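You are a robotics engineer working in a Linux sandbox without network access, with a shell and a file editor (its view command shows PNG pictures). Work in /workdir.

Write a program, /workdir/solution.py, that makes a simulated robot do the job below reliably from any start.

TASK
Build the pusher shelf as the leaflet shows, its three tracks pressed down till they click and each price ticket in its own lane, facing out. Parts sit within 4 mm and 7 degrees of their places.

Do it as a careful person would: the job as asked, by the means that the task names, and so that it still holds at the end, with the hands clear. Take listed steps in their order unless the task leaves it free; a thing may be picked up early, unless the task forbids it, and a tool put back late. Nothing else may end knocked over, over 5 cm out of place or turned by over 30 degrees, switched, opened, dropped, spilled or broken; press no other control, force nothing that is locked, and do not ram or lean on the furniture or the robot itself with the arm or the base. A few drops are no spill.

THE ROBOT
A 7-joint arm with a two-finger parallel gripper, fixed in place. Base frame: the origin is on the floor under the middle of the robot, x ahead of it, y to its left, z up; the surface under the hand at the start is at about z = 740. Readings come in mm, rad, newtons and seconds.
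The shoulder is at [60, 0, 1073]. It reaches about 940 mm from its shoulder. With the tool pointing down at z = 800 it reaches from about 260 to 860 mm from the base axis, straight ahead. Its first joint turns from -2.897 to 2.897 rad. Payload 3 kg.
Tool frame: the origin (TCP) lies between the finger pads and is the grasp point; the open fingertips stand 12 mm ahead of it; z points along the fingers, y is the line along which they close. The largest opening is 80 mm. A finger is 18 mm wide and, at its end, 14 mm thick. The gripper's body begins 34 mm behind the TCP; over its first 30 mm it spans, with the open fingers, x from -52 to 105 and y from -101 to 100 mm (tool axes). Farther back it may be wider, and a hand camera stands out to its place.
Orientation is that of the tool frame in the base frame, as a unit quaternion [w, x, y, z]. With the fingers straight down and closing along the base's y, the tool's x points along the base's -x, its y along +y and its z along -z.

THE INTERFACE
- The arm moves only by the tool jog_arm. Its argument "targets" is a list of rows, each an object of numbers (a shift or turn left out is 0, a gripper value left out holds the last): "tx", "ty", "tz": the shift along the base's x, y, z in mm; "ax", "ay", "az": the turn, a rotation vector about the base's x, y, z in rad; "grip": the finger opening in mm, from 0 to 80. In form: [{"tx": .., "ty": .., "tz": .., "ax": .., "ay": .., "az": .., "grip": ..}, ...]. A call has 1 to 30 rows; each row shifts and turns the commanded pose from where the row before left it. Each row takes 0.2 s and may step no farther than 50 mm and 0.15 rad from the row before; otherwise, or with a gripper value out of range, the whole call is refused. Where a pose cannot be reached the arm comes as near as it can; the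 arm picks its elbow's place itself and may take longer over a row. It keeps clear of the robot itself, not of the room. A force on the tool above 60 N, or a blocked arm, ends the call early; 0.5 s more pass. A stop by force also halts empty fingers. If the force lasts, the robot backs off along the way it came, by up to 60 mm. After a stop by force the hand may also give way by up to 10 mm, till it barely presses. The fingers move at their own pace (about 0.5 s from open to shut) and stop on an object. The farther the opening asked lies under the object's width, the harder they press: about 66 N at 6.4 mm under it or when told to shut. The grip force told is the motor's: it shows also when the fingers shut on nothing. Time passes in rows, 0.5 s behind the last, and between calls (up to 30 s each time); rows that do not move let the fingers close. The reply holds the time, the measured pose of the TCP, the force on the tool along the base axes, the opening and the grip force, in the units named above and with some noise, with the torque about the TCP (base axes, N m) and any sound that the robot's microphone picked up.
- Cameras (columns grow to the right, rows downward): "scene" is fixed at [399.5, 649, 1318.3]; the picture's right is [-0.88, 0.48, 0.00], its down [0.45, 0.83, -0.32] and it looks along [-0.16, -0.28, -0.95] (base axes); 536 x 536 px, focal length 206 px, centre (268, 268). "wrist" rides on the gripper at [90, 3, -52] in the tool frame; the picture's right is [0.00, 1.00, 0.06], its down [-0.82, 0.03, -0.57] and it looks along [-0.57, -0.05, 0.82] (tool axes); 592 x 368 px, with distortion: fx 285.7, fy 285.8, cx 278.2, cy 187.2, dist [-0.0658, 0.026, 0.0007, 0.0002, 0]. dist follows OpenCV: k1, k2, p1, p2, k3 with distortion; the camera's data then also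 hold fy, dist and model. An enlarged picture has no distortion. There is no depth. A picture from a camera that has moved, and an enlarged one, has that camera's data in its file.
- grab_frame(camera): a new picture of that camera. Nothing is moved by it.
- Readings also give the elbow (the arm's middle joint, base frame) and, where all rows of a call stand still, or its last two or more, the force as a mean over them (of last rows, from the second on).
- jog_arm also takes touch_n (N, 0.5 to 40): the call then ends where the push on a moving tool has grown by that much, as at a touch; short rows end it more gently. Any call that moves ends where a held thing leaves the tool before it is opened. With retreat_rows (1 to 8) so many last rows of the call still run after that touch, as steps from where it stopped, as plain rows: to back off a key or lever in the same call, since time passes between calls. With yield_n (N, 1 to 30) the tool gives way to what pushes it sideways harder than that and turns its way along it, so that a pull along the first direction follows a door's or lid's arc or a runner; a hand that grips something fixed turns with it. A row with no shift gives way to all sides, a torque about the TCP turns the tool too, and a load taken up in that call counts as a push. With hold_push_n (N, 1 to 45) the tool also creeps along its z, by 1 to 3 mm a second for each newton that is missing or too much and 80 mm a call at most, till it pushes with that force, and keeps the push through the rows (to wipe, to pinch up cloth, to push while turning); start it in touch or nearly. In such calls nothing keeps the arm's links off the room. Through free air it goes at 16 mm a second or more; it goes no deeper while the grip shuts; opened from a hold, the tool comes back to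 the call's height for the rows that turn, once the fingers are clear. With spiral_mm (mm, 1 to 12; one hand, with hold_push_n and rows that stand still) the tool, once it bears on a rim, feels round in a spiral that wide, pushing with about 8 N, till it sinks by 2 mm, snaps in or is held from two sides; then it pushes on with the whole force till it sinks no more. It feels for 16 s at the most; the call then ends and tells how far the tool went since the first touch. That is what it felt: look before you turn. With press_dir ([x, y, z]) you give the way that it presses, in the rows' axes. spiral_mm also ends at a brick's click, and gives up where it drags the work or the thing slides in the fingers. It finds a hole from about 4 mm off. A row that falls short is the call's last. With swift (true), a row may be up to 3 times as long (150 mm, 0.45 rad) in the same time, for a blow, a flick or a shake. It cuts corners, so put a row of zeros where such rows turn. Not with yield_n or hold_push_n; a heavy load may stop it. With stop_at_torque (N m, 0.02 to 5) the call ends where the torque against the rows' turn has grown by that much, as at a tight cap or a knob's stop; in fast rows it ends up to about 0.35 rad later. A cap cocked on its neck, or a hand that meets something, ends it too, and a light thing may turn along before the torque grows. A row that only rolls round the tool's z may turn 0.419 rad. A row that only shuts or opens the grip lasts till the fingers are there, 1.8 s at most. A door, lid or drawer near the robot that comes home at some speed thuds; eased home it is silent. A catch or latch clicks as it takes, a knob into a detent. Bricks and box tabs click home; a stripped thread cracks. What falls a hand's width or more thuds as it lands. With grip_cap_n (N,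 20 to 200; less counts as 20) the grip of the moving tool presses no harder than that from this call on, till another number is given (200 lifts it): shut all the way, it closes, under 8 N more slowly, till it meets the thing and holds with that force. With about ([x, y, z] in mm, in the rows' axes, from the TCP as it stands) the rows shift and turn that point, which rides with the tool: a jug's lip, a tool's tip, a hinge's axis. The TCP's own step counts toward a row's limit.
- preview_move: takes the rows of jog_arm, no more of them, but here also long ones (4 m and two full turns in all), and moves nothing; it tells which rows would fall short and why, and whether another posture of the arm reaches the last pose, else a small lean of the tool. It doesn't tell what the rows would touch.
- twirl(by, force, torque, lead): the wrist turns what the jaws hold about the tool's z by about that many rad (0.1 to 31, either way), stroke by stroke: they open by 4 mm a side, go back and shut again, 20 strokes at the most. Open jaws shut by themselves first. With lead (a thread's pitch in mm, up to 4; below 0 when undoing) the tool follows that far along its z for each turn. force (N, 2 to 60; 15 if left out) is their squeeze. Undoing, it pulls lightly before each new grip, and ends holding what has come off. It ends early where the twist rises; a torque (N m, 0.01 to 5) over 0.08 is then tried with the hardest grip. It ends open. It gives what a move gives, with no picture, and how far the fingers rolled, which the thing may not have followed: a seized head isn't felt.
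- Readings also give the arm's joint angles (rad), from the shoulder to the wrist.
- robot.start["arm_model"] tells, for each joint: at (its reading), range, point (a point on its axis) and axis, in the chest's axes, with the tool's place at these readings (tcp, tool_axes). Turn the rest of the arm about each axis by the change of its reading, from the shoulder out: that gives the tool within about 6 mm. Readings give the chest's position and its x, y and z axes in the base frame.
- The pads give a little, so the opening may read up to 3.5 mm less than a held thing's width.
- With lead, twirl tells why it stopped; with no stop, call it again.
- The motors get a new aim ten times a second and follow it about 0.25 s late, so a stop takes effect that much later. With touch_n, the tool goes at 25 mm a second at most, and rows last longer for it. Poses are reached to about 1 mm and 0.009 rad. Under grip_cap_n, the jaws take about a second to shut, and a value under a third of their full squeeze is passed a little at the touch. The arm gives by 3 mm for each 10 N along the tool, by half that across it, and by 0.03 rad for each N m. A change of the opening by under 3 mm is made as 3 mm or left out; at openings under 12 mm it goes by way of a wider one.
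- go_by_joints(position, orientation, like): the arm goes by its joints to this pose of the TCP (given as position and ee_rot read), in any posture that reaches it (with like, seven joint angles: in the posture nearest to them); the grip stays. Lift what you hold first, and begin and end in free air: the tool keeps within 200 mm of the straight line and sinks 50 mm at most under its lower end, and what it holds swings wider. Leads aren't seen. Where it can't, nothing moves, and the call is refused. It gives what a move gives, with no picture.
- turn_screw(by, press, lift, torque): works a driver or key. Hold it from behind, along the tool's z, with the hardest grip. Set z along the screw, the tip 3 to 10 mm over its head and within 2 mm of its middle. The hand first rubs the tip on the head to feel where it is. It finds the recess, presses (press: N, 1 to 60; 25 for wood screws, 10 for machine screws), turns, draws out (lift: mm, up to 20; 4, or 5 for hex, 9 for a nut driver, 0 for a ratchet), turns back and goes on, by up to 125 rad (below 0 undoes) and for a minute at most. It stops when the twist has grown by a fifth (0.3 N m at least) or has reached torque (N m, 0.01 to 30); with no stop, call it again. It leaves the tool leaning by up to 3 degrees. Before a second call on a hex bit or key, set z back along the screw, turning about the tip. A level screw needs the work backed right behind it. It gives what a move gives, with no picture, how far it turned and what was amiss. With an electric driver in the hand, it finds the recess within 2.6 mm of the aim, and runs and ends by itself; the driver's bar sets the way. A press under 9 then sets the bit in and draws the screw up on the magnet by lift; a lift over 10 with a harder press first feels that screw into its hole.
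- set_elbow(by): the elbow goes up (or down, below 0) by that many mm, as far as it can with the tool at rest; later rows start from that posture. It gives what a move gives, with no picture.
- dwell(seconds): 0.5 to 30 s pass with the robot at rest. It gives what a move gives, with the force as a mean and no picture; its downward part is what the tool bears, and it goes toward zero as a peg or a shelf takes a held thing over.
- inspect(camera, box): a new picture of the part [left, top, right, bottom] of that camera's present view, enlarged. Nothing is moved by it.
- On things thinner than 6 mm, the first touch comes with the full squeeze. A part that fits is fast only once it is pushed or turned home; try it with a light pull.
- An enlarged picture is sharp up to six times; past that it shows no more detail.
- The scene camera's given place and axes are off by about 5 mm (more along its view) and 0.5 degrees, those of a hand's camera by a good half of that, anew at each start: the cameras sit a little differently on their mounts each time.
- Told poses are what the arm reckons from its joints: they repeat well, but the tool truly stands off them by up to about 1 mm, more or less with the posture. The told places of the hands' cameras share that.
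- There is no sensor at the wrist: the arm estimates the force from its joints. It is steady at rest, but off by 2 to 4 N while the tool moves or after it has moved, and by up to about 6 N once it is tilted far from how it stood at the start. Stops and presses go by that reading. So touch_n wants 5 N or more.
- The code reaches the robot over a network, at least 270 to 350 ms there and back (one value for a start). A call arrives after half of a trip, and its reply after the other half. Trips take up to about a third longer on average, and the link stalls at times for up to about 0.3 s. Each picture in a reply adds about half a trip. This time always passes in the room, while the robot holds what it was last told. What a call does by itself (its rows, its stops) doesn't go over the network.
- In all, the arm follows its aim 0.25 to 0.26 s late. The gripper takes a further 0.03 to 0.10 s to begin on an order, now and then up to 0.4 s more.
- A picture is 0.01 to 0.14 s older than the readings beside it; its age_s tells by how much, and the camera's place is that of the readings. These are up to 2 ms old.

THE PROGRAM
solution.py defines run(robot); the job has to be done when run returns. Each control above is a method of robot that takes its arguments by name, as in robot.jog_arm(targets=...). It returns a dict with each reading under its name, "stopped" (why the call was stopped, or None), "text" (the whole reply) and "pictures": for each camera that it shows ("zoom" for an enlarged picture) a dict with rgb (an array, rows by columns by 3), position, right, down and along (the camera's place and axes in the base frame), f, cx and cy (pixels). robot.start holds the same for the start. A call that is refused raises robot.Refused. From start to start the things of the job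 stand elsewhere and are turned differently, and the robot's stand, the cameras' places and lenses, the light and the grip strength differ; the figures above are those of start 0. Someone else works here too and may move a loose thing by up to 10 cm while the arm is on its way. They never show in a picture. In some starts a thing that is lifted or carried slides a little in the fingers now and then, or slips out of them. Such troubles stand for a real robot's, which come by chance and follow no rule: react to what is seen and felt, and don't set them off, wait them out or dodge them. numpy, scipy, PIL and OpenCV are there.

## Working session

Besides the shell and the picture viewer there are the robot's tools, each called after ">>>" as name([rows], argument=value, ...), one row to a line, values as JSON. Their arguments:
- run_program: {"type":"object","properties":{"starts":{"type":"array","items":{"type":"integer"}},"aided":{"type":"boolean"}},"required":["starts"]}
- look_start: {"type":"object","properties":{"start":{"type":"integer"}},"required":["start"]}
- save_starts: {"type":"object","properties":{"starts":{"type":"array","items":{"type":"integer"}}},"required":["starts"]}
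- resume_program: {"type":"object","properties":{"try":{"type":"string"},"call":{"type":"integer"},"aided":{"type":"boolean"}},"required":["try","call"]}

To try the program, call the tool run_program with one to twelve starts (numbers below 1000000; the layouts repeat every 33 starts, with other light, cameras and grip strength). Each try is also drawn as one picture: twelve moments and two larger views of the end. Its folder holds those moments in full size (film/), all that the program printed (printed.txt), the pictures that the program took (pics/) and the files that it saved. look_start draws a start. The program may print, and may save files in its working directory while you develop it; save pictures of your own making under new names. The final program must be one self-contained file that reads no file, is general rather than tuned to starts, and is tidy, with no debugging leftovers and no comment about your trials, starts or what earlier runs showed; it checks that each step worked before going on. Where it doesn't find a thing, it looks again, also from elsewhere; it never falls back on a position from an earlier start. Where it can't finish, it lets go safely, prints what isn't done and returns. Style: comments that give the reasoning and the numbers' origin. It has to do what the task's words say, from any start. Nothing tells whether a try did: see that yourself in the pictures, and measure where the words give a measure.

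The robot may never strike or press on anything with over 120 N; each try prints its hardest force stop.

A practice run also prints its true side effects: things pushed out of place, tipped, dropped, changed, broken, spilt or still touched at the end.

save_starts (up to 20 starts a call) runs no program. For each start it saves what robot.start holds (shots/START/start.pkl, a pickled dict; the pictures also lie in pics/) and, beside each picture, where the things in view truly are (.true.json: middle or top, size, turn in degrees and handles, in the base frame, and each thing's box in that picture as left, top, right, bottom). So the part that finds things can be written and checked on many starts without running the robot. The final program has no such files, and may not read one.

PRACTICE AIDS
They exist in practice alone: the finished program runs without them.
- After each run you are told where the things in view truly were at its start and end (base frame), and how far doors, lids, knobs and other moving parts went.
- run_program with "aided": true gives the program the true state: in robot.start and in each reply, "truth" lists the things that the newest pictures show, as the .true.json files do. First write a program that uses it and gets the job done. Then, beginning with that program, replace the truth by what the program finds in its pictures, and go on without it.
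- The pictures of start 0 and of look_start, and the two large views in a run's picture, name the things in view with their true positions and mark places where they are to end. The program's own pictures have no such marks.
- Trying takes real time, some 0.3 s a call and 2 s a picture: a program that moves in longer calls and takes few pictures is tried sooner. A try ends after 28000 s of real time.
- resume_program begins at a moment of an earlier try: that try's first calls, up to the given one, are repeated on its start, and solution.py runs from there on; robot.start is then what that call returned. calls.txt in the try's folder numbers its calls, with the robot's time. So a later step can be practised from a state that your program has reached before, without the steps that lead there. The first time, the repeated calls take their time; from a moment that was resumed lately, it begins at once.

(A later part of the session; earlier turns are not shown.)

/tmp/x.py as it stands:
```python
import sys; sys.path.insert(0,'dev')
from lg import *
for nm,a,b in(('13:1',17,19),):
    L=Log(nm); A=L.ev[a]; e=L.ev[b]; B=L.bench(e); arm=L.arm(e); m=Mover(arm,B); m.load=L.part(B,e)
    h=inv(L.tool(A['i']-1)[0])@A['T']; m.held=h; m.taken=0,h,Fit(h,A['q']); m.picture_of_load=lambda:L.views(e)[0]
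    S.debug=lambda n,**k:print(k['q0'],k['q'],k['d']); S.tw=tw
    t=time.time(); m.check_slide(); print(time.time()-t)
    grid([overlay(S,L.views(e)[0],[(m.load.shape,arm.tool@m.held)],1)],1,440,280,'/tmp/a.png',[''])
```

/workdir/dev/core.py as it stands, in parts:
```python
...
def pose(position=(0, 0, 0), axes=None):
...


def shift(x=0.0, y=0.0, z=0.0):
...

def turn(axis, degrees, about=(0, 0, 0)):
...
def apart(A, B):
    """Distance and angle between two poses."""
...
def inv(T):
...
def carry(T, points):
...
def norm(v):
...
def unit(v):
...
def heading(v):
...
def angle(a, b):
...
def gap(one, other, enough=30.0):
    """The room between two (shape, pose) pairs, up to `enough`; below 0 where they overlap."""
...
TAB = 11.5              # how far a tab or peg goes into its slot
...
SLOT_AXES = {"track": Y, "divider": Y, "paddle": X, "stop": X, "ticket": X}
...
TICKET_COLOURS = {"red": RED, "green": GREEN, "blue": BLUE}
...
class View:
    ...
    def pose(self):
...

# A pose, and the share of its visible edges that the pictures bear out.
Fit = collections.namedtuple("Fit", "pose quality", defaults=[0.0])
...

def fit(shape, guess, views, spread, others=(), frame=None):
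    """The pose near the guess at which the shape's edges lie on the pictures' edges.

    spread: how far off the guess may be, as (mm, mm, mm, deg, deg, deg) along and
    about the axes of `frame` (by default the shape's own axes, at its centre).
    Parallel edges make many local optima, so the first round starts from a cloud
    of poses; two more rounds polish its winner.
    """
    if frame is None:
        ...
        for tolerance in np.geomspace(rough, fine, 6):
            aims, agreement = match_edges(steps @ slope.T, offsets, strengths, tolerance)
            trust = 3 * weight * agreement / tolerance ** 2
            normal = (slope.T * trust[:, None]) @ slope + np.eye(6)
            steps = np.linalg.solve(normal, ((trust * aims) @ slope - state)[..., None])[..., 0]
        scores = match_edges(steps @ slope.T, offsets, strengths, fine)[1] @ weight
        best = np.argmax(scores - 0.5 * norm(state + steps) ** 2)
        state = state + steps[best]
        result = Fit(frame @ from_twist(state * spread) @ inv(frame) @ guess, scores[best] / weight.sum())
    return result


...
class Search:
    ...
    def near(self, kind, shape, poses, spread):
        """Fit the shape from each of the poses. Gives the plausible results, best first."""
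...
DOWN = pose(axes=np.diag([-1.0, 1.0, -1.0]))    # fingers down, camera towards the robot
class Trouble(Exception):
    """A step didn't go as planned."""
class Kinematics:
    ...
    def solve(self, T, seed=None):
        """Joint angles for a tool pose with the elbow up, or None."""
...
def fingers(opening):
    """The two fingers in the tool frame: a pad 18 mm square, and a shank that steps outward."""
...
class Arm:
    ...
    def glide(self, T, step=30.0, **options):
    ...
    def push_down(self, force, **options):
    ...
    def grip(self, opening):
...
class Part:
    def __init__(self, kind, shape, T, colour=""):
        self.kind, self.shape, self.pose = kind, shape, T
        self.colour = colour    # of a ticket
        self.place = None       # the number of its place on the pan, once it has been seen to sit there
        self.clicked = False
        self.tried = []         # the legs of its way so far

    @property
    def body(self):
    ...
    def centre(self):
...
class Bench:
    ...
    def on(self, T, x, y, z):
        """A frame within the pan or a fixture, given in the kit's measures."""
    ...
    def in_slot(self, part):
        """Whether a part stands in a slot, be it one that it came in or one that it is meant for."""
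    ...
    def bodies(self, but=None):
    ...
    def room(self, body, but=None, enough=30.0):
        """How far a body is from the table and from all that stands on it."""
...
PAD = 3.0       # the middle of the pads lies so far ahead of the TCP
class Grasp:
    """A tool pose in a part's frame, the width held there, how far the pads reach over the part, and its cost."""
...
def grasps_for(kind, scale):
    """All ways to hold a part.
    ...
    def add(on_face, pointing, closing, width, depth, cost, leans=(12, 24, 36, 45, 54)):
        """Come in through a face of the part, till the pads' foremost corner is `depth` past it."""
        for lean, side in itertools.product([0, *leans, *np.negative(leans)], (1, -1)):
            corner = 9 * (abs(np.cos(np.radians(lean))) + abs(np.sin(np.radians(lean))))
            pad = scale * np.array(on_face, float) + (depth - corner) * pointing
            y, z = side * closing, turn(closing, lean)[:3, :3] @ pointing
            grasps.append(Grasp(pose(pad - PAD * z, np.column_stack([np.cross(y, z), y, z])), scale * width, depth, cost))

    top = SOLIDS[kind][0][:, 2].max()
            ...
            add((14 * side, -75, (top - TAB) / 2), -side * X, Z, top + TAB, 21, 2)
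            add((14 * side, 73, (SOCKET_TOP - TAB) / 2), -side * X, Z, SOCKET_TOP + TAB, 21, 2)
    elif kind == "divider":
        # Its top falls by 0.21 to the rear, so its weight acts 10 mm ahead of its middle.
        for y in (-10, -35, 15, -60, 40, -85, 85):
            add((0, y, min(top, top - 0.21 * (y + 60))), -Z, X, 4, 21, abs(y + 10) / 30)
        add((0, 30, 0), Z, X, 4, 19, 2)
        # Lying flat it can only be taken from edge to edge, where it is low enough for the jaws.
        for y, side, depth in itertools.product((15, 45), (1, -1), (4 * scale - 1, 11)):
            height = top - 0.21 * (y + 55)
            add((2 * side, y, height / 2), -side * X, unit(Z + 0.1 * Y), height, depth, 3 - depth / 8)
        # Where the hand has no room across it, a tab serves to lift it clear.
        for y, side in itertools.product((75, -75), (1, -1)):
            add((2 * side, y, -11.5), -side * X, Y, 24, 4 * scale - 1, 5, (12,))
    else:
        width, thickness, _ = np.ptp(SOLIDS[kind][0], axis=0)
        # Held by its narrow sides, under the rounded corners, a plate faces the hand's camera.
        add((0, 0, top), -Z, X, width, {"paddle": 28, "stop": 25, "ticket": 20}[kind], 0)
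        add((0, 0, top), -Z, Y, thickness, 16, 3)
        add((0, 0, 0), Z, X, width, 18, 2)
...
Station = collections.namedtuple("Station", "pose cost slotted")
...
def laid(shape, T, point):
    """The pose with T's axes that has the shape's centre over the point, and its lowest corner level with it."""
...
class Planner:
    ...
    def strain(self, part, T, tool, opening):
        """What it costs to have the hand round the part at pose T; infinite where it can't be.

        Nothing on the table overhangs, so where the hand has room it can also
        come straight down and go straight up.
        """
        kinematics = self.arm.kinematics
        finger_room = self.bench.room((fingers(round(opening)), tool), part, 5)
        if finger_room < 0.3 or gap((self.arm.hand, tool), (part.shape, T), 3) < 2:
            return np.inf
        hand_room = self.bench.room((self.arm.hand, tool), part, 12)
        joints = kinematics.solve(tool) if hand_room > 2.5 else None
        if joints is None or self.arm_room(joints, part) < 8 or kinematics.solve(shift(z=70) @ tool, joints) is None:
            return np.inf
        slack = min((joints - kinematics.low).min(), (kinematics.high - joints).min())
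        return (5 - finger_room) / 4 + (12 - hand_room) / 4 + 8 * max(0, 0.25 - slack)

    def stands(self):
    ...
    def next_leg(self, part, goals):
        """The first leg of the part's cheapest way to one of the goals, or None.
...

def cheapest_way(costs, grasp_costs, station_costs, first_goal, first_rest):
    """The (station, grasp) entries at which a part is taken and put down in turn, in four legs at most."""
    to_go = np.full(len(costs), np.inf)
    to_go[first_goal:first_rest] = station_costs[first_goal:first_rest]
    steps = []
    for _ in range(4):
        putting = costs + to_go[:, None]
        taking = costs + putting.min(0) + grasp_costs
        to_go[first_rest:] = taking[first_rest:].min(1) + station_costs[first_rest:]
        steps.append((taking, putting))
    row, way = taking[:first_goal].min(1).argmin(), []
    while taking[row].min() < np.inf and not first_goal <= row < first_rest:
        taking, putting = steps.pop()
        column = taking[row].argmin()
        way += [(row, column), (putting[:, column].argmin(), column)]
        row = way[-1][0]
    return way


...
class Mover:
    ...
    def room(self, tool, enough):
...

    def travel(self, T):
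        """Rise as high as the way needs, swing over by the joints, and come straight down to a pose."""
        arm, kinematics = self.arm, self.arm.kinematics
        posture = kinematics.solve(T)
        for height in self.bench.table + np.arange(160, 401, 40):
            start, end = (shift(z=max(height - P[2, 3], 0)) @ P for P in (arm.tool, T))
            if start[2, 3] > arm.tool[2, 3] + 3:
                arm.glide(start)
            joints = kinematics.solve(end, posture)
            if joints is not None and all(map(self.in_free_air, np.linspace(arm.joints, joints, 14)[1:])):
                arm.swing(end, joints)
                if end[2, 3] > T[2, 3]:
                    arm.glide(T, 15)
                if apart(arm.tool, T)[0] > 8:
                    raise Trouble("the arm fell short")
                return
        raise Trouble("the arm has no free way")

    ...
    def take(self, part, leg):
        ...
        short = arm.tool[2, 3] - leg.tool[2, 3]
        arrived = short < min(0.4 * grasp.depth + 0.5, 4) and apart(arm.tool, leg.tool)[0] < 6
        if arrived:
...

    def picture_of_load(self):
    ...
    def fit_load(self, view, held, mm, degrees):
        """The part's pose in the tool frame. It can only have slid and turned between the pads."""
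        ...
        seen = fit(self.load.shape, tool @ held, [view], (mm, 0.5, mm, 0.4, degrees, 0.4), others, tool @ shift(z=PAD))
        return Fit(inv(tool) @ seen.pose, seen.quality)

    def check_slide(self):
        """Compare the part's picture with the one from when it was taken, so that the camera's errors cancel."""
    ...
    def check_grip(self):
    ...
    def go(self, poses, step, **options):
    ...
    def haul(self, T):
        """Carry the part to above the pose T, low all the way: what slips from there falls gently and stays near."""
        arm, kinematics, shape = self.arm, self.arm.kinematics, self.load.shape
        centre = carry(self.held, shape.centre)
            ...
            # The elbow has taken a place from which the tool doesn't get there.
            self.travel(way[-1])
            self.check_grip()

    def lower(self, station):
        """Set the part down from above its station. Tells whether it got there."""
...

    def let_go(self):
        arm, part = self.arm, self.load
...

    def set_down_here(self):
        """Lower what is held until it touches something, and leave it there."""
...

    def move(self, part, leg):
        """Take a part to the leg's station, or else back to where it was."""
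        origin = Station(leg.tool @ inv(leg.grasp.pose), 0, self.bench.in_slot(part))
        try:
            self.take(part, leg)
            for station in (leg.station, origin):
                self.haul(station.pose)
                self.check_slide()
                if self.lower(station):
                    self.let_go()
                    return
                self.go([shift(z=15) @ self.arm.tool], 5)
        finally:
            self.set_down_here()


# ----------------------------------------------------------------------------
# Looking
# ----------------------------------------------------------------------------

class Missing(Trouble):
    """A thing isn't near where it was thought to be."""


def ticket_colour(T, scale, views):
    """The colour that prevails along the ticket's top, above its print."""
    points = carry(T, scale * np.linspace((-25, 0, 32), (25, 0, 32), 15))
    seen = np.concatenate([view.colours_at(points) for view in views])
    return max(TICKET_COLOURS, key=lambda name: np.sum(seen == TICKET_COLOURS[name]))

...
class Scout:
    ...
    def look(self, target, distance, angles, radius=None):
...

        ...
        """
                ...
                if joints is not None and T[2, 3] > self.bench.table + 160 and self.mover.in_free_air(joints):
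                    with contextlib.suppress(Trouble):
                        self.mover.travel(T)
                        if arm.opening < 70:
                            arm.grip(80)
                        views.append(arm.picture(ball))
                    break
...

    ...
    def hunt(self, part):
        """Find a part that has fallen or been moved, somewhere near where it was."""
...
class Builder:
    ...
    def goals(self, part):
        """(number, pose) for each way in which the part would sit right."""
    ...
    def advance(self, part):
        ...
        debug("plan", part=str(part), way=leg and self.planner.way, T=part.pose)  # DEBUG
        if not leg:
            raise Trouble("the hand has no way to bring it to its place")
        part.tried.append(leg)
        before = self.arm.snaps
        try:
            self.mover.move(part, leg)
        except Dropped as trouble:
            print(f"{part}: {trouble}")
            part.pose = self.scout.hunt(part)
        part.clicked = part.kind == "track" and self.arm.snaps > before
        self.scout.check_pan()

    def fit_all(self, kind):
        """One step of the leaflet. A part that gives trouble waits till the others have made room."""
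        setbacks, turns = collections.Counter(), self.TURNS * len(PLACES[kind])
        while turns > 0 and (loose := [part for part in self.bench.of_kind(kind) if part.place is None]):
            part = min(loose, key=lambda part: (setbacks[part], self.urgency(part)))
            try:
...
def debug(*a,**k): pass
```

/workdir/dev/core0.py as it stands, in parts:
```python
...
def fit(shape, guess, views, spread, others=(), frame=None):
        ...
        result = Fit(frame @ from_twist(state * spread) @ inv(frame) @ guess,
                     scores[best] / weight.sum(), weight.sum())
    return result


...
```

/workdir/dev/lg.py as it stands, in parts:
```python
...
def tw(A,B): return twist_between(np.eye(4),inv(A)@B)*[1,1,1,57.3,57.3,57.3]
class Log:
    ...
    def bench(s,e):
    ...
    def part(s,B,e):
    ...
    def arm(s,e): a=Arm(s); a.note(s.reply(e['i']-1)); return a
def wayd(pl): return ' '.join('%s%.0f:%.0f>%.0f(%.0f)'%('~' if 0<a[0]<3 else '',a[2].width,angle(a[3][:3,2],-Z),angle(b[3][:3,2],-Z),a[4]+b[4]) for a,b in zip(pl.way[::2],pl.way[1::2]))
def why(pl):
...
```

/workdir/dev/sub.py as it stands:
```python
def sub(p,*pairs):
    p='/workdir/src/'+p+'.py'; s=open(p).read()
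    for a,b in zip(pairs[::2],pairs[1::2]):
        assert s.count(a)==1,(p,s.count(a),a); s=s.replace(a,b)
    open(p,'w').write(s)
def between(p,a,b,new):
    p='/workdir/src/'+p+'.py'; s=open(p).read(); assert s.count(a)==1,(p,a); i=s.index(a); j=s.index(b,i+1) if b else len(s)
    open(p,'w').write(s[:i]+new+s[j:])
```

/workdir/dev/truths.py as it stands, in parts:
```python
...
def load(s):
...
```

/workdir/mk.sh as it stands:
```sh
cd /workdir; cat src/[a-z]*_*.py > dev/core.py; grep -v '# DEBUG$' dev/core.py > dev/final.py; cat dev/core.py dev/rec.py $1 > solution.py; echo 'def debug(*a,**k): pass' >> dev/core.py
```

>>> run_program(starts=[125,101,103,104,105,107,109,110,112,113])

```text
start 125: the program ran to its end; ended at 1689 s after 676 calls; force stops 0; side effects: none; picture: runs/014_start125/film.png
truly, at the start (base frame, mm): lane divider middle [239.0, 480.0, 799.0], turned 128.0 degrees; lane divider middle [216.0, 509.0, 799.0], turned 128.0 degrees; lane divider middle [193.0, 539.0, 799.0], turned 128.0 degrees; lane divider middle [169.0, 568.0, 799.0], turned 128.0 degrees; pusher paddle middle [595.0, 206.0, 788.0], turned 146.0 degrees; pusher paddle middle [673.0, 153.0, 788.0], turned -28.0 degrees; pusher paddle middle [751.0, 100.0, 788.0], turned 146.0 degrees; lane stop middle [461.0, 139.0, 783.0], turned 124.0 degrees; lane stop middle [514.0, 61.0, 783.0], turned 124.0 degrees; lane stop middle [567.0, -17.0, 783.0], turned 124.0 degrees; chuck price ticket middle [434.0, -34.0, 775.0], turned 120.0 degrees; lean price ticket middle [387.0, 48.0, 775.0], turned -60.0 degrees; round price ticket middle [481.0, -116.0, 775.0], turned -60.0 degrees; pusher track middle [125.0, 715.0, 769.0], turned 115.0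 degrees; pusher track middle [204.0, 678.0, 769.0], turned -65.0 degrees; pusher track middle [17.0, 777.0, 755.0], turned 115.0 degrees
truly, at the end (base frame, mm): lane divider middle [467.0, 261.0, 803.0], turned -54.0 degrees; lane divider middle [414.0, 334.0, 803.0], turned -54.0 degrees; lane divider middle [362.0, 407.0, 803.0], turned -54.0 degrees; lane divider middle [309.0, 480.0, 803.0], turned -54.0 degrees; pusher paddle middle [396.0, 487.0, 818.0], turned -54.0 degrees; pusher paddle middle [448.0, 415.0, 818.0], turned 126.0 degrees; pusher paddle middle [501.0, 341.0, 818.0], turned 126.0 degrees; lane stop middle [233.0, 370.0, 787.0], turned 126.0 degrees; lane stop middle [286.0, 297.0, 787.0], turned -54.0 degrees; lane stop middle [338.0, 224.0, 787.0], turned -54.0 degrees; chuck price ticket middle [208.0, 352.0, 778.0], turned -54.0 degrees; lean price ticket middle [397.0, 138.0, 745.0], turned -55.0 degrees; round price ticket middle [314.0, 206.0, 778.0], turned -55.0 degrees; pusher track middle [441.0, 298.0, 773.0], turned -54.0 degrees; pusher track middle [388.0, 371.0, 773.0], turned -54.0 degrees; pusher track middle [335.0, 444.0, 773.0], turned -54.0 degrees
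The leaflet has the tickets, from the left: red, green, blue
green ticket: the arm has no free way
green ticket: the hand has no way to bring it to its place
green ticket: the hand has no way to bring it to its place
green ticket: the hand has no way to bring it to its place
green ticket: the hand has no way to bring it to its place
green ticket: the hand has no way to bring it to its place
green ticket: the hand has no way to bring it to its place
green ticket: the hand has no way to bring it to its place
green ticket: the hand has no way to bring it to its place
green ticket: the hand has no way to bring it to its place
green ticket: the hand has no way to bring it to its place
green ticket: the hand has no way to bring it to its place
green ticket: the hand has no way to bring it to its place
Stopped: the later steps have to wait for the tickets
Not done: 1 ticket(s) not fitted
real 2005 cpu 173

start 101: the simulator could not run this start; take another

start 103: the simulator could not run this start; take another

start 104: the program ran to its end; ended at 1303 s after 517 calls; force stops 0; side effects: none; picture: runs/014_start104/film.png
truly, at the start (base frame, mm): lane divider middle [497.0, 378.0, 786.0], turned 105.0 degrees; lane divider middle [489.0, 410.0, 786.0], turned 105.0 degrees; lane divider middle [480.0, 441.0, 786.0], turned 105.0 degrees; lane divider middle [472.0, 473.0, 786.0], turned 105.0 degrees; pusher paddle middle [516.0, -166.0, 777.0], turned -76.0 degrees; pusher paddle middle [496.0, -86.0, 777.0], turned -76.0 degrees; pusher paddle middle [475.0, -6.0, 777.0], turned -76.0 degrees; lane stop middle [804.0, -142.0, 772.0], turned -77.0 degrees; lane stop middle [785.0, -62.0, 772.0], turned -77.0 degrees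; lane stop middle [766.0, 19.0, 772.0], turned -77.0 degrees; chuck price ticket middle [674.0, -109.0, 765.0], turned 102.0 degrees; lean price ticket middle [691.0, -189.0, 765.0], turned 102.0 degrees; round price ticket middle [657.0, -28.0, 765.0], turned 102.0 degrees; pusher track middle [429.0, 499.0, 759.0], turned 110.0 degrees; pusher track middle [447.0, 568.0, 760.0], turned 105.0 degrees; pusher track middle [403.0, 707.0, 748.0], turned 75.0 degrees
truly, at the end (base frame, mm): lane divider middle [689.0, 111.0, 789.0], turned -64.0 degrees; lane divider middle [654.0, 182.0, 789.0], turned -64.0 degrees; lane divider middle [619.0, 252.0, 789.0], turned -64.0 degrees; lane divider middle [476.0, 320.0, 741.0], turned 77.0 degrees; pusher paddle middle [730.0, 176.0, 803.0], turned -64.0 degrees; pusher paddle middle [695.0, 246.0, 803.0], turned 117.0 degrees; pusher paddle middle [660.0, 317.0, 803.0], turned -64.0 degrees; lane stop middle [804.0, -142.0, 772.0], turned -77.0 degrees; lean price ticket middle [691.0, -189.0, 765.0], turned 102.0 degrees; pusher track middle [671.0, 147.0, 763.0], turned -64.0 degrees; pusher track middle [601.0, 288.0, 763.0], turned -64.0 degrees; pusher track middle [636.0, 217.0, 763.0], turned -63.0 degrees; shelf pan middle [617.0, 207.0, 746.0], turned -64.0 degrees; divider holder middle [466.0, 501.0, 744.0], turned -76.0 degrees; leaflet middle [881.0, 348.0, 875.0], turned -71.0 degrees; paddle holder middle [496.0, -86.0, 745.0], turned 104.0 degrees
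The leaflet has the tickets, from the left: red, green, blue
divider: it slipped out of the fingers
divider: the fingers missed it
divider: the hand has no way to bring it to its place
divider: the hand has no way to bring it to its place
divider: the hand has no way to bring it to its place
divider: the hand has no way to bring it to its place
divider: the hand has no way to bring it to its place
divider: the hand has no way to bring it to its place
divider: the hand has no way to bring it to its place
divider: the hand has no way to bring it to its place
divider: the hand has no way to bring it to its place
divider: the hand has no way to bring it to its place
divider: the hand has no way to bring it to its place
divider: the hand has no way to bring it to its place
divider: the hand has no way to bring it to its place
divider: the hand has no way to bring it to its place
divider: the hand has no way to bring it to its place
Stopped: the later steps have to wait for the dividers
Not done: 1 divider(s) not fitted; 3 stop(s) not fitted; 3 ticket(s) not fitted
real 1670 cpu 160

start 105: the program ran to its end; ended at 1535 s after 621 calls; force stops 1, the hardest at 60 N; side effects: none; picture: runs/014_start105/film.png
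truly, at the start (base frame, mm): lane divider middle [473.0, 385.0, 804.0], turned 102.0 degrees; lane divider middle [465.0, 418.0, 804.0], turned 102.0 degrees; lane divider middle [458.0, 452.0, 804.0], turned 102.0 degrees; lane divider middle [450.0, 486.0, 804.0], turned 102.0 degrees; pusher paddle middle [582.0, -214.0, 794.0], turned -81.0 degrees; pusher paddle middle [568.0, -127.0, 794.0], turned -86.0 degrees; pusher paddle middle [554.0, -41.0, 794.0], turned 95.0 degrees; lane stop middle [728.0, -155.0, 789.0], turned -76.0 degrees; lane stop middle [707.0, -70.0, 789.0], turned 106.0 degrees; lane stop middle [686.0, 15.0, 789.0], turned -76.0 degrees; chuck price ticket middle [400.0, -140.0, 781.0], turned 102.0 degrees; lean price ticket middle [382.0, -54.0, 781.0], turned -78.0 degrees; round price ticket middle [418.0, -226.0, 781.0], turned -78.0 degrees; pusher track middle [468.0, 578.0, 776.0], turned -66.0 degrees; pusher track middle [468.0, 768.0, 764.0], turned 85.0 degrees; pusher track middle [417.0, 641.0, 776.0], turned 102.0 degrees
truly, at the end (base frame, mm): lane divider middle [564.0, 76.0, 808.0], turned -77.0 degrees; lane divider middle [546.0, 157.0, 808.0], turned -77.0 degrees; lane divider middle [526.0, 238.0, 808.0], turned -77.0 degrees; lane divider middle [507.0, 319.0, 808.0], turned -77.0 degrees; pusher paddle middle [622.0, 133.0, 822.0], turned -77.0 degrees; pusher paddle middle [603.0, 213.0, 822.0], turned 103.0 degrees; pusher paddle middle [584.0, 294.0, 822.0], turned 103.0 degrees; lane stop middle [441.0, 90.0, 793.0], turned -77.0 degrees; lane stop middle [422.0, 172.0, 793.0], turned -77.0 degrees; lane stop middle [402.0, 252.0, 793.0], turned 103.0 degrees; chuck price ticket middle [376.0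, 246.0, 785.0], turned -77.0 degrees; lean price ticket middle [395.0, 165.0, 785.0], turned -77.0 degrees; round price ticket middle [414.0, 83.0, 785.0], turned -77.0 degrees; pusher track middle [555.0, 117.0, 780.0], turned -77.0 degrees; pusher track middle [536.0, 198.0, 780.0], turned -77.0 degrees; pusher track middle [517.0, 279.0, 780.0], turned -77.0 degrees
The leaflet has the tickets, from the left: red, green, blue
The shelf is built.
real 1966 cpu 137

start 107: the simulator could not run this start; take another

start 109: the program ran to its end; ended at 1560 s after 641 calls; force stops 0; side effects: none; picture: runs/014_start109/film.png
truly, at the start (base frame, mm): lane divider middle [657.0, 398.0, 794.0], turned 115.0 degrees; lane divider middle [641.0, 430.0, 794.0], turned 115.0 degrees; lane divider middle [626.0, 463.0, 794.0], turned 115.0 degrees; lane divider middle [611.0, 496.0, 794.0], turned 115.0 degrees; pusher paddle middle [573.0, -68.0, 785.0], turned 102.0 degrees; pusher paddle middle [601.0, -155.0, 785.0], turned 108.0 degrees; pusher paddle middle [629.0, -242.0, 785.0], turned 108.0 degrees; lane stop middle [777.0, -46.0, 779.0], turned 93.0 degrees; lane stop middle [782.0, -136.0, 779.0], turned 93.0 degrees; lane stop middle [788.0, -227.0, 779.0], turned 93.0 degrees; chuck price ticket middle [696.0, -157.0, 771.0], turned 101.0 degrees; lean price ticket middle [713.0, -246.0, 771.0], turned 101.0 degrees; round price ticket middle [679.0, -67.0, 771.0], turned 101.0 degrees; pusher track middle [589.0, 543.0, 765.0], turned 115.0 degrees; pusher track middle [565.0, 594.0, 765.0], turned 115.0 degrees; pusher track middle [489.0, 694.0, 753.0], turned -71.0 degrees
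truly, at the end (base frame, mm): lane divider middle [687.0, 68.0, 798.0], turned -77.0 degrees; lane divider middle [667.0, 153.0, 798.0], turned -76.0 degrees; lane divider middle [647.0, 237.0, 798.0], turned -77.0 degrees; lane divider middle [627.0, 322.0, 798.0], turned -77.0 degrees; pusher paddle middle [706.0, 296.0, 813.0], turned 103.0 degrees; pusher paddle middle [726.0, 212.0, 813.0], turned 103.0 degrees; pusher paddle middle [747.0, 127.0, 813.0], turned -77.0 degrees; lane stop middle [518.0, 251.0, 783.0], turned -77.0 degrees; lane stop middle [538.0, 167.0, 783.0], turned 104.0 degrees; lane stop middle [558.0, 83.0, 783.0], turned 103.0 degrees; chuck price ticket middle [489.0, 244.0, 775.0], turned -76.0 degrees; lean price ticket middle [510.0, 160.0, 775.0], turned -77.0 degrees; round price ticket middle [529.0, 75.0, 775.0], turned -77.0 degrees; pusher track middle [656.0, 195.0, 770.0], turned -76.0 degrees; pusher track middle [636.0, 279.0, 770.0], turned -77.0 degrees; pusher track middle [676.0, 111.0, 770.0], turned -77.0 degrees
The leaflet has the tickets, from the left: red, green, blue
divider: it slipped out of the fingers
The shelf is built.
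real 1898 cpu 137

start 110: the simulator could not run this start; take another

start 112: the program ran to its end; ended at 1342 s after 574 calls; force stops 0; side effects: none; picture: runs/014_start112/film.png
truly, at the start (base frame, mm): lane divider middle [595.0, 312.0, 786.0], turned 85.0 degrees; lane divider middle [598.0, 347.0, 786.0], turned 85.0 degrees; lane divider middle [601.0, 381.0, 786.0], turned 85.0 degrees; lane divider middle [604.0, 416.0, 786.0], turned 85.0 degrees; pusher paddle middle [604.0, -158.0, 776.0], turned 121.0 degrees; pusher paddle middle [649.0, -233.0, 776.0], turned 121.0 degrees; pusher paddle middle [694.0, -308.0, 776.0], turned 121.0 degrees; lane stop middle [505.0, -124.0, 771.0], turned 101.0 degrees; lane stop middle [522.0, -211.0, 771.0], turned 102.0 degrees; lane stop middle [539.0, -297.0, 771.0], turned 101.0 degrees; chuck price ticket middle [377.0, -139.0, 763.0], turned 91.0 degrees; round price ticket middle [378.0, -227.0, 763.0], turned 91.0 degrees; lean price ticket middle [375.0, -52.0, 763.0], turned 91.0 degrees; pusher track middle [609.0, 466.0, 758.0], turned 85.0 degrees; pusher track middle [614.0, 520.0, 758.0], turned 85.0 degrees; pusher track middle [669.0, 604.0, 752.0], turned 85.0 degrees
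truly, at the end (base frame, mm): lane divider middle [568.0, 8.0, 790.0], turned -94.0 degrees; lane divider middle [575.0, 91.0, 790.0], turned -94.0 degrees; lane divider middle [581.0, 174.0, 790.0], turned -94.0 degrees; lane divider middle [587.0, 258.0, 790.0], turned -94.0 degrees; pusher paddle middle [653.0, 211.0, 804.0], turned 86.0 degrees; pusher paddle middle [647.0, 128.0, 804.0], turned -94.0 degrees; pusher paddle middle [640.0, 44.0, 804.0], turned -95.0 degrees; lane stop middle [467.0, 225.0, 775.0], turned -94.0 degrees; lane stop middle [460.0, 142.0, 775.0], turned -94.0 degrees; lane stop middle [455.0, 58.0, 775.0], turned -94.0 degrees; chuck price ticket middle [439.0, 227.0, 767.0], turned -94.0 degrees; round price ticket middle [433.0, 144.0, 767.0], turned -94.0 degrees; lean price ticket middle [427.0, 60.0, 767.0], turned -94.0 degrees; pusher track middle [578.0, 133.0, 762.0], turned -94.0 degrees; pusher track middle [584.0, 216.0, 762.0], turned -94.0 degrees; pusher track middle [571.0, 49.0, 762.0], turned -95.0 degrees
The leaflet has the tickets, from the left: red, blue, green
The shelf is built.
real 1760 cpu 124

start 113: the simulator could not run this start; take another
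```

```bash
cd /workdir; free -g | head -2; ls runs | grep 014 | tr '\n' ' '; grep -m1 -B6 -A8 "TROUBLE" runs/014_start125/ev.txt | cut -c1-260; echo; grep -m1 -B4 -A13 " hunt " runs/014_start104/ev.txt | cut -c1-130; echo; grep -B4 -A4 FORCE runs/014_start105/ev.txt | cut -c1-230; echo; grep -m1 -B3 -A7 " hunt " runs/014_start109/ev.txt | cut -c1-130; grep -c " short " runs/01[34]*/ev.txt | grep -v :0
```

```text
               total        used        free      shared  buff/cache   available
Mem:               3           0           3           0           0           3
014_start101 014_start103 014_start104 014_start105 014_start107 014_start109 014_start110 014_start112 014_start113 014_start125 190@542 ticket colour=green vote=0.60
191@542 plan part=green ticket way=62:25>24s(2)
192@548 take short=0.53 off=[0.3 -0.8 -0.6 -0.2 0.3 0.1] w=62 opening=62
193@549 A q=0.88 d=[-0.1 -0.9 -0.3 0.1 0.1 0.1]
194@550 haul n=63 top=110
195@554 short d=[0.4 188.4 3.9 0.5 -2.3 -0.4] q=[1.2 0.1 -1.1 3.0 -0.8 -0.4 -2.8] want=[0.9 0.2 0.0 2.7 -2.5 0.2 -0.4] why=
196@564 TROUBLE what=the arm has no free way
197@569 locate kind=ticket c=((13.02,0.25)) d=[-0.2 1.6 -0.3]
198@569 ticket colour=blue vote=0.60
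199@569 plan part=blue ticket way=62:13>12s(2)
200@575 take short=0.08 off=[0.6 0.9 -0.0 -0.1 0.1 -0.0] w=62 opening=62
201@576 A q=0.85 d=[0.0 -1.8 -0.0 -1.4 0.0 0.1]
202@577 haul n=62 top=121
203@582 B q0=0.80 q=0.91 d=[0.1 0.1 0.6 -1.8 0.0 0.1]
204@585 lower d=[2.4 1.0 8.4 -0.7 -1.1 -0.0]

133@388 plan part=divider way=4:0>0s(0)
134@394 take short=-0.05 off=[0.2 0.0 0.1 0.2 -0.2 -0.2] w=3.76 opening=3.80
135@395 A q=0.91 d=[0.1 0.5 0.5 0.4 0.2 -0.0]
136@396 haul n=43 top=200
137@407 hunt kind=divider c=((46,0.24))
138@411 pan q=0.66 d=[-0.2 0.0 0.1 -0.0]
139@417 locate kind=divider c=((52,0.28)) d=[0.0 -0.0 0.0]
140@417 plan part=divider way=55:33>46f(4) 4:54>36s(6)
141@423 take short=-3.47 off=[-2.1 0.6 3.0 -0.1 0.1 0.2] w=55 opening=0.00
142@425 TROUBLE what=the fingers missed it
143@432 locate kind=divider c=((43,0.22)) d=[-10.2 0.0 -14.6]
144@432 plan part=divider way=None
145@432 TROUBLE what=the hand has no way to bring it to its place
146@438 locate kind=divider c=((46,0.23)) d=[-0.1 -0.1 -0.6]
147@438 plan part=divider way=None
148@438 TROUBLE what=the hand has no way to bring it to its place
149@444 locate kind=divider c=((45,0.23)) d=[0.0 0.0 0.3]
150@444 plan part=divider way=None

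135@390 B q0=0.74 q=0.74 d=[0.3 -4.7 -2.7 -4.3 0.2 0.0]
136@393 lower d=[0.9 0.4 10.2 -0.3 -0.4 0.0]
137@394 spiral d=[6.8 2.1 10.3 0.2 0.0 -0.1] why=
138@396 lower d=[0.3 -0.3 10.4 0.1 -0.2 -0.1]
139@397 FORCE why=stopped in row 6: the force on the tool passed its limit at 60 N (the readi
140@397 spiral d=[5.5 -2.5 10.5 -0.9 0.5 0.2] why=: the force on the tool passed its limit at 
141@399 lower d=[0.9 -1.6 10.7 -0.5 -0.0 -0.3]
142@409 pan q=0.77 d=[-1.3 -1.1 0.0 0.3]
143@415 locate kind=divider c=((50,0.30)) d=[0.1 -0.3 -10.5]

131@381 take short=0.02 off=[0.2 -0.8 -0.1 -0.0 -0.4 0.1] w=4.13 opening=4.10
132@382 A q=0.86 d=[0.4 0.5 0.0 0.5 -0.2 -0.0]
133@383 haul n=44 top=219
134@398 hunt kind=divider c=((41,0.23))
135@402 pan q=0.90 d=[0.1 0.1 -0.0 0.0]
136@406 locate kind=divider c=((30,0.26)) d=[0.4 -0.2 -0.9]
137@406 neighbour c=((33,0.29)) d=[0.1 -0.1 -0.1 -0.0 -0.0 -0.0]
138@406 plan part=divider way=4:11>0s(0)
139@412 take short=0.63 off=[-0.1 0.0 -0.5 -0.2 0.1 0.2] w=4.13 opening=4.10
140@413 A q=0.89 d=[-0.1 0.4 0.3 0.3 -0.1 0.2]
141@414 haul n=43 top=220
runs/014_start125/ev.txt:1
```

```bash
cd /workdir; cat > dev/why.py <<'E'
from lg import *
for a in sys.argv[1:]:
    if ':' in a: L=Log(a); continue
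    e=L.ev[int(a)]; b=Builder(L); B=b.bench=L.bench(e); arm=L.arm(e); pl=Planner(arm,B); C=why(pl); p=L.part(B,e)
    o=[x for x in L.ev if x['name']=='order'][-1]; b.lanes=[list(TICKET_COLOURS)[c] for c in o['best'][1]]
    t=time.time(); leg=pl.next_leg(p,[Station(T,0,True) for _,T in b.goals(p)])
    print(a,p,carry(inv(B.pan),p.centre),leg and wayd(pl),dict(C),'%.1fs'%(time.time()-t))
E
grep -m1 "way=None" runs/014_start125/ev.txt; n=$(grep -m1 "way=None" runs/014_start125/ev.txt | cut -d@ -f1); python dev/why.py 14:125 $n 14:104 144; python dev/see.py 14:125 $((n-1)).0 14:104 139.01 143.01 14:105 133 135 143.0; sed -n 132,135p runs/014_start105/ev.txt;  sed -n 206,212p runs/014_start125/ev.txt
```

```text
214@609 plan part=green ticket way=None
214 green ticket [ 194.3 -105.8  -22.8] None {'start-fing': 393} 0.6s
144 divider [-164.   -78.1  -16.5] None {'start-fing': 212} 0.2s
131@383 lower d=[-0.1 0.9 10.0 -0.0 0.0 0.2]
132@384 spiral d=[-3.0 -3.5 9.7 -0.5 -0.4 0.6] why=
133@386 lower d=[-1.5 -1.4 9.8 -0.5 0.4 0.3]
134@387 haul n=34 top=213
205@586 spiral d=[1.6 0.8 0.3 0.4 -2.0 -0.9] why=: it sank and bears again, or is held from t
206@593 pan q=0.58 d=[0.9 -0.2 -0.0 0.1]
207@597 locate kind=ticket c=((12.97,0.27)) d=[-0.7 -0.2 -1.2]
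208@597 ticket colour=blue vote=0.59
209@597 neighbour c=() d=()
210@597 placed d=[-0.2 0.0 -0.9 0.4 -0.1 -0.4]
211@603 locate kind=ticket c=((23,0.28)) d=[26.0 10.3 -28.8]Traceback (most recent call last):
  File "/workdir/dev/see.py", line 7, in <module>
    for j,v in enumerate(L.views(e)):
                         ~~~~~~~^^^
  File "/workdir/dev/lg.py", line 20, in views
    def views(s,e): return [s.view(i) for i in e['views']]
                                               ~^^^^^^^^^
KeyError: 'views'
```

View /tmp/a.png

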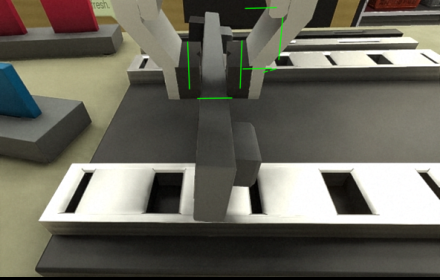

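```bash
cd /workdir; sed -n 125,131p runs/014_start105/ev.txt; python dev/see.py 14:125 211.0 14:104 139.01 143.0 14:105 128 130 135 143.0
```

```text
124@366 plan part=divider way=4:0>0s(0)
125@372 take short=0.02 off=[0.5 0.5 -0.2 0.3 -0.2 -0.0] w=3.97 opening=3.80
126@373 A q=0.86 d=[0.2 0.1 0.2 0.1 -0.2 0.2]
127@374 haul n=41 top=212
128@377 B q0=0.81 q=0.82 d=[0.1 -1.9 -5.1 -1.9 0.2 -0.1]
129@380 lower d=[-0.7 0.2 10.3 -0.0 0.1 0.1]
130@381 spiral d=[-2.7 0.8 10.1 -0.1 -0.7 0.3] why=: it sank and bears again, or is held from tTraceback (most recent call last):
  File "/workdir/dev/see.py", line 7, in <module>
    for j,v in enumerate(L.views(e)):
                         ~~~~~~~^^^
  File "/workdir/dev/lg.py", line 20, in views
    def views(s,e): return [s.view(i) for i in e['views']]
                                               ~^^^^^^^^^
KeyError: 'views'
```

View /tmp/a.png

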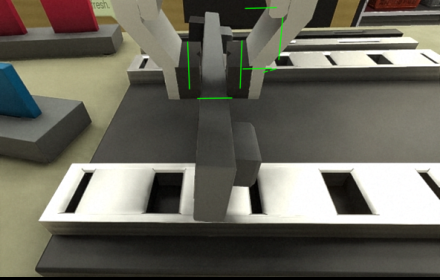

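```bash
cd /workdir; rm /tmp/a.png; python dev/see.py 14:125 211.0 14:104 139.01 143.0 14:105 126 128 135 143.0
```

```text
(no output)
```

View /tmp/a.png

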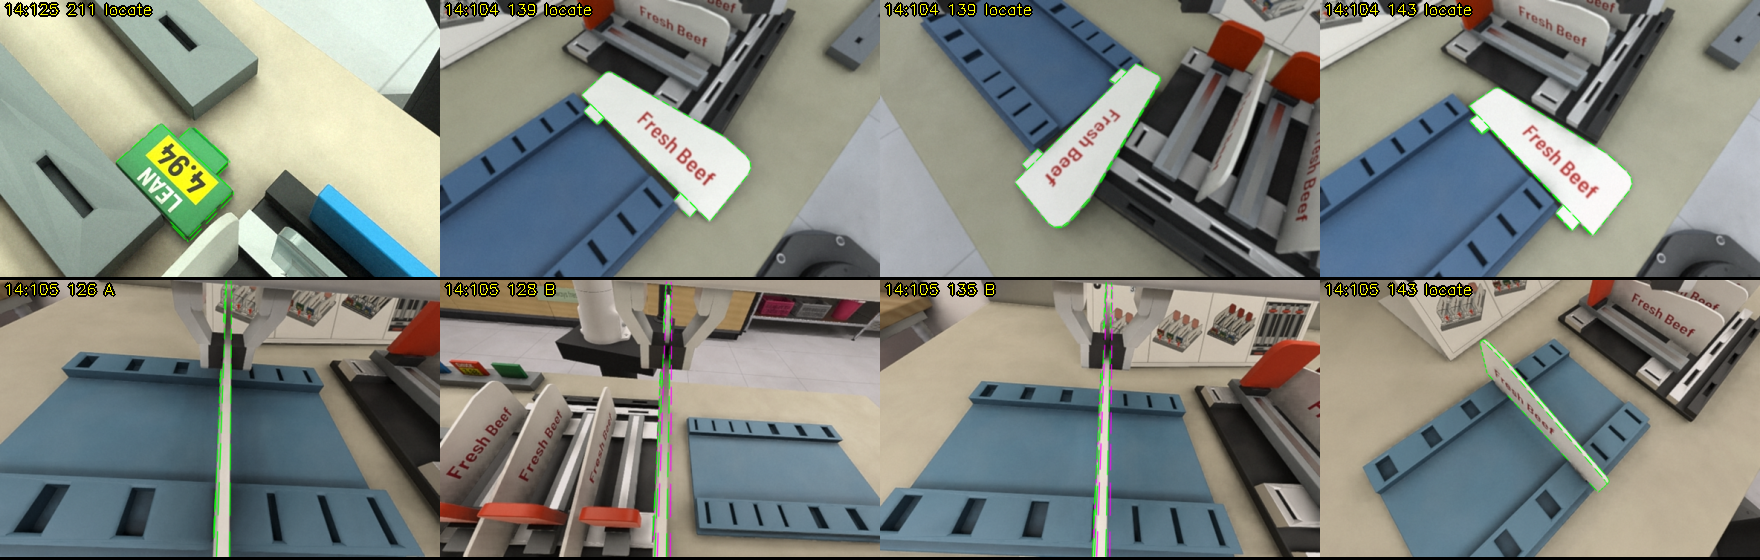

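```bash
cd /workdir/dev && python - <<'E'
from sub import *
between('c_fit','# A pose, and the share','def fit(','''# A pose, the share of its visible edge pieces that the pictures bear out, and how many are visible.
Fit = collections.namedtuple("Fit", "pose quality shown", defaults=(0.0, 0.0))


def best_fit(fits):
    """Chance alone bears out about a third of the edges."""
    return max(fits, key=lambda result: (result.quality - 0.35) * result.shown)


''')
sub('c_fit','scores[best] / weight.sum())','scores[best] / weight.sum(), weight.sum())')
sub('g_move','return Fit(inv(tool) @ seen.pose, seen.quality)','return seen._replace(pose=inv(tool) @ seen.pose)',
'''    def travel(self, T):
''','''    def travel(self, T, like=None):
''','posture = kinematics.solve(T)\n','posture = kinematics.solve(T, like)\n','self.travel(way[-1])','self.travel(way[-1], last)',
'arrived = short < min(0.4 * grasp.depth + 0.5, 4) and','arrived = short < 4 and')
between('g_move','    def lower(','    def let_go','''    def settle(self, station):
        """Loosen the grip and take it anew: a part that had turned in it drops in, or else stands level on its tabs."""
        arm, (_, held, seen) = self.arm, self.taken
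        arm.grip(max(arm.opening + 6, 12))
        arm.grip(0)
        self.check_grip()
        view = self.picture_of_load()
        ways = [inv(arm.tool) @ shift(z=height) @ station.pose for height in (0, self.bench.scale * TAB)]
        # Across the jaws it is where it was before.
        ways = [shift(y=carry(held, self.load.shape.centre)[1] - carry(way, self.load.shape.centre)[1]) @ way for way in ways]
        qualities = [self.fit_load(view, seen.pose @ inv(held) @ way, 1, 0.5).quality for way in ways]
        self.held = ways[np.argmax(qualities)]
        debug("B", view=view, T=arm.tool @ ways[0], T0=arm.tool @ ways[1], settle=qualities)  # DEBUG

    def lower(self, station):
        """Set the part down from above its station. Tells whether it got there."""
        arm, tab = self.arm, self.bench.scale * TAB

        def over(height):
            return shift(z=height) @ station.pose @ inv(self.held)

        def lack():
            return arm.tool[2, 3] - over(0)[2, 3]

        # The force reading wanders by some N and chamfers rub: under 12 and 18 N there are false stops.
        self.go([over(max(lack(), tab + 5)), over(tab + 5)], 5, touch_n=12)
        if not station.slotted:
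            self.go([over(-3)], 1.5, touch_n=9)
            return lack() < 20
        for spiral in (5, 8):
            self.go([over(tab + 4)], 5, touch_n=12)
            self.go([over(-3)], 1.5, touch_n=18)
            debug("lower", d=tw(station.pose, self.load.pose))  # DEBUG
            # The camera sees a divider edge on, and can't tell whether one of its ends has sunk.
            if self.load.kind == "divider" and 4 < lack() < tab + 14:
                self.settle(station)
            if 4 < lack() < tab + 4:
                arm.push_down(15, spiral_mm=spiral)
                self.check_grip()
                debug("spiral", d=tw(station.pose, self.load.pose), why=arm.stopped[16:60])  # DEBUG
            if lack() < 6.5:
                return True
        return False

''')
between('g_move','    def move(',None,'''    def move(self, part, leg):
        """Take a part to the leg's station, or else back to where it was."""
        origin = Station(leg.tool @ inv(leg.grasp.pose), 0, self.bench.in_slot(part))
        try:
            self.take(part, leg)
            for station in (leg.station, origin):
                if self.haul(station.pose):
                    self.check_slide()
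                    if self.lower(station):
                        self.let_go()
                        return
                    self.go([shift(z=15) @ self.arm.tool], 5)
        finally:
            self.set_down_here()

    def drag(self, part, tool, way):
        """Put the shut fingertips on a part and draw it along: the pads grip it better than what it lies on."""
        arm = self.arm
        arm.grip(0)
        self.travel(shift(z=30) @ tool)
        arm.glide(shift(z=-10) @ tool, 3, touch_n=9)
        # From the touch, 2.5 mm deeper make about 8 N.
        pressed = shift(z=-2.5) @ arm.tool
        debug("drag", z=arm.tool[2, 3] - tool[2, 3], by=way)  # DEBUG
        arm.glide(pressed, 2)
        arm.glide(pose(way) @ pressed, 5, touch_n=20)
        part.pose = arm.tool @ inv(pressed) @ part.pose
        arm.glide(shift(z=40) @ arm.tool, 10)
''')
sub('g_move','''what slips from there falls gently and stays near."""''','''what slips from there falls gently and stays near.
        Tells whether it got there."""''','''            self.travel(way[-1], last)
            self.check_grip()
''','''            with contextlib.suppress(Trouble):
                self.travel(way[-1], last)
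            self.check_grip()
        return max(apart(arm.tool, way[-1])) <= 4
''')
sub('f_plan','''        self.tried = []         # the legs of its way so far
''','''        self.tried = []         # the legs of its way so far
        self.dragged = []       # where it has lain before a drag, and where that was to take it
''','''            grasps.append(Grasp(pose(pad - PAD * z, np.column_stack([np.cross(y, z), y, z])), scale * width, depth, cost))
''','''            # The pads' rounded corners squeeze a thin edge out.
            risk = abs(lean) * max(8 - depth, 0) / 15
            grasps.append(Grasp(pose(pad - PAD * z, np.column_stack([np.cross(y, z), y, z])), scale * width, depth, cost + risk))
''','''itertools.product((15, 45), (1, -1), (4 * scale - 1, 11)):
            height = top - 0.21 * (y + 55)
            add((2 * side, y, height / 2), -side * X, unit(Z + 0.1 * Y), height, depth, 3 - depth / 8)
''','''itertools.product((-20, 15, 45, 75), (1, -1), (4 * scale - 1, 11)):
            low, high = -TAB * (y == 75), top - 0.21 * (y + 55)
            add((2 * side, y, (low + high) / 2), -side * X, unit(Z + 0.1 * Y), high - low, depth, 3 - depth / 8 + abs(y - 15) / 50,
                (12, 24, 30, 36, 45, 54) if depth == 11 else (12,))
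''','''self.bench.room((fingers(round(opening)), tool), part, 5)
''','''self.bench.room((fingers(round(opening)), shift(z=1.5) @ tool), part, 5)     # the last of the way is felt
''','''+ 8 * max(0, 0.25 - slack)
''','''+ 8 * max(0, 0.25 - slack) + 20 * wrung
''','''        slack = min((joints''','''        # Rows don't lead the arm into a posture with its shoulder or its forearm twisted far round.
        wrung = max(abs(joints[2]) - 0.5, 0) + max(abs(joints[4]) - 1.5, 0)
        slack = min((joints''',
'''

def cheapest_way(''','''
    def drags(self, part):
        """(cost, way) for the level ways along which a part can slide to where the jaws get round it."""
        bench, shape = self.bench, part.shape
        # The table is known to reach as far as the things on it stand.
        edges = ConvexHull(np.vstack([carry(T, other.corners)[:, :2] for other, T in bench.bodies(part)] + [part.centre[:2]])).equations
        face = max([*part.pose[:3, :3].T, *-part.pose[:3, :3].T], key=lambda axis: axis[2])
        flat = turn(np.cross(face, Z), angle(face, Z)) @ part.pose
        lengthwise = heading(part.pose[:3, :3] @ SLOT_AXES[part.kind])
        for degrees in range(0, 360, 30):
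            for length in range(10, 131, 10):
                way = length * turn(Z, lengthwise + degrees)[:3, 0]
                T, (x, y, _) = pose(way) @ part.pose, part.centre + way
                if bench.room((shape, shift(z=2.5) @ T), part, 0) < -1 or max(edges @ (x, y, 1)) > 25:
                    break
                if length in (20, 50, 90, 130):
                    fallen = laid(shape, flat, (x, y, bench.table))
                    T = fallen if bench.room((shape, shift(z=1) @ fallen), part, 0) > -0.5 else T
                    grasps = (grasp for grasp in grasps_for(part.kind, bench.scale) if angle((T @ grasp.pose)[:3, 2], -Z) < 28)
                    strains = (self.strain(part, T, T @ grasp.pose, min(grasp.opening + 8, 84)) for grasp in grasps)
                    # The more grasps there are, the less it matters how it comes to lie.
                    count = len(list(itertools.islice(filter(np.isfinite, strains), 8)))
                    if count:
                        yield length / 30 + 4 / count + 4 * sum(norm(part.centre + way - spot) < 20 for spot in part.dragged), way

    def next_drag(self, part):
        """The pose of the shut fingers on a part that can't be grasped, and the way to draw it; or None."""
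        tools = []
        for along in (0, 0.4, -0.4):
            spot = carry(part.pose, part.shape.centre + along * part.shape.radius * SLOT_AXES[part.kind])
            for yaw, lean in itertools.product(range(0, 360, 30), (0, 18, -18, -35)):
                tool = pose(spot) @ turn(Z, heading(self.bench.pan[:, 0]) + yaw) @ turn(Y, -lean) @ shift(z=12) @ DOWN
                while gap((fingers(0), tool), part.body, 1) < 0:
                    tool = shift(z=1.5) @ tool
                if (strain := self.strain(part, part.pose, tool, 0)) < np.inf:
                    tools.append((strain + 4 * abs(along) + abs(lean) / 15, tool))
        tools.sort(key=lambda entry: entry[0])
        for _, way in sorted(self.drags(part) if tools else [], key=lambda entry: entry[0]):
            for _, tool in tools:
                steps = map(pose, np.linspace(way, 0 * way, int(norm(way) / 15), endpoint=False))
                if all(self.strain(part, step @ part.pose, step @ tool, 0) < np.inf for step in steps):
                    return tool, way
        return None


def cheapest_way(''')
sub('i_build','''        if not leg:
            raise Trouble("the hand has no way to bring it to its place")
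        part.tried.append(leg)
        before = self.arm.snaps
        try:
            self.mover.move(part, leg)
        except Dropped as trouble:
            print(f"{part}: {trouble}")
            part.pose = self.scout.hunt(part)
''','''        before = self.arm.snaps
        if leg:
            part.tried.append(leg)
            try:
                self.mover.move(part, leg)
            except Dropped as trouble:
                print(f"{part}: {trouble}")
                part.pose = self.scout.hunt(part)
        elif not bench.in_slot(part) and (drag := self.planner.next_drag(part)):
            part.dragged += [part.centre, part.centre + drag[1]]
            self.mover.drag(part, *drag)
        else:
            raise Trouble("the hand has no way to bring it to its place")
''')
E
cd ..; sh mk.sh; cat >> dev/why.py <<'E'
    if not leg:
        t=time.time(); d=pl.next_drag(p); print('  drag',d and (angle(d[0][:3,2],-Z).round(),d[1]@B.pan[:3,:3]),'%.1fs'%(time.time()-t))
E
python dev/why.py 14:125 191 214 14:104 140 144; python /tmp/x.py
```

```text
191 green ticket [ 262.5 -165.9    7. ] 62:11>12(3) {'start-lift': 15, 'start-ok': 27, 'pan-ok': 7, 'pan-hand': 2, 'pan-ik': 4, 'pan-fing': 10} 0.6s
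214 green ticket [ 194.3 -105.8  -22.8] None {'start-fing': 393} 0.6s
  drag (np.float64(18.0), array([50. , -0.7,  0. ])) 1.0s
140 divider [-159.4  -69.    -1.9] 60:28>52(5) 4:54>36(5) {'start-fing': 24, 'start-ok': 8, 'pan-self': 3, 'pan-hand': 2, 'pan-ok': 1, 'stand-ok': 9, 'stand-ik': 9} 0.4s
144 divider [-164.   -78.1  -16.5] None {'start-fing': 309} 0.4s
  drag (np.float64(0.0), array([ -4. , -19.6,   0. ])) 0.8s
0.472029663063815 0.685712380565238 [-15.1  -5.8   1.9   1.    0.3   1.6]
3.182304859161377
```

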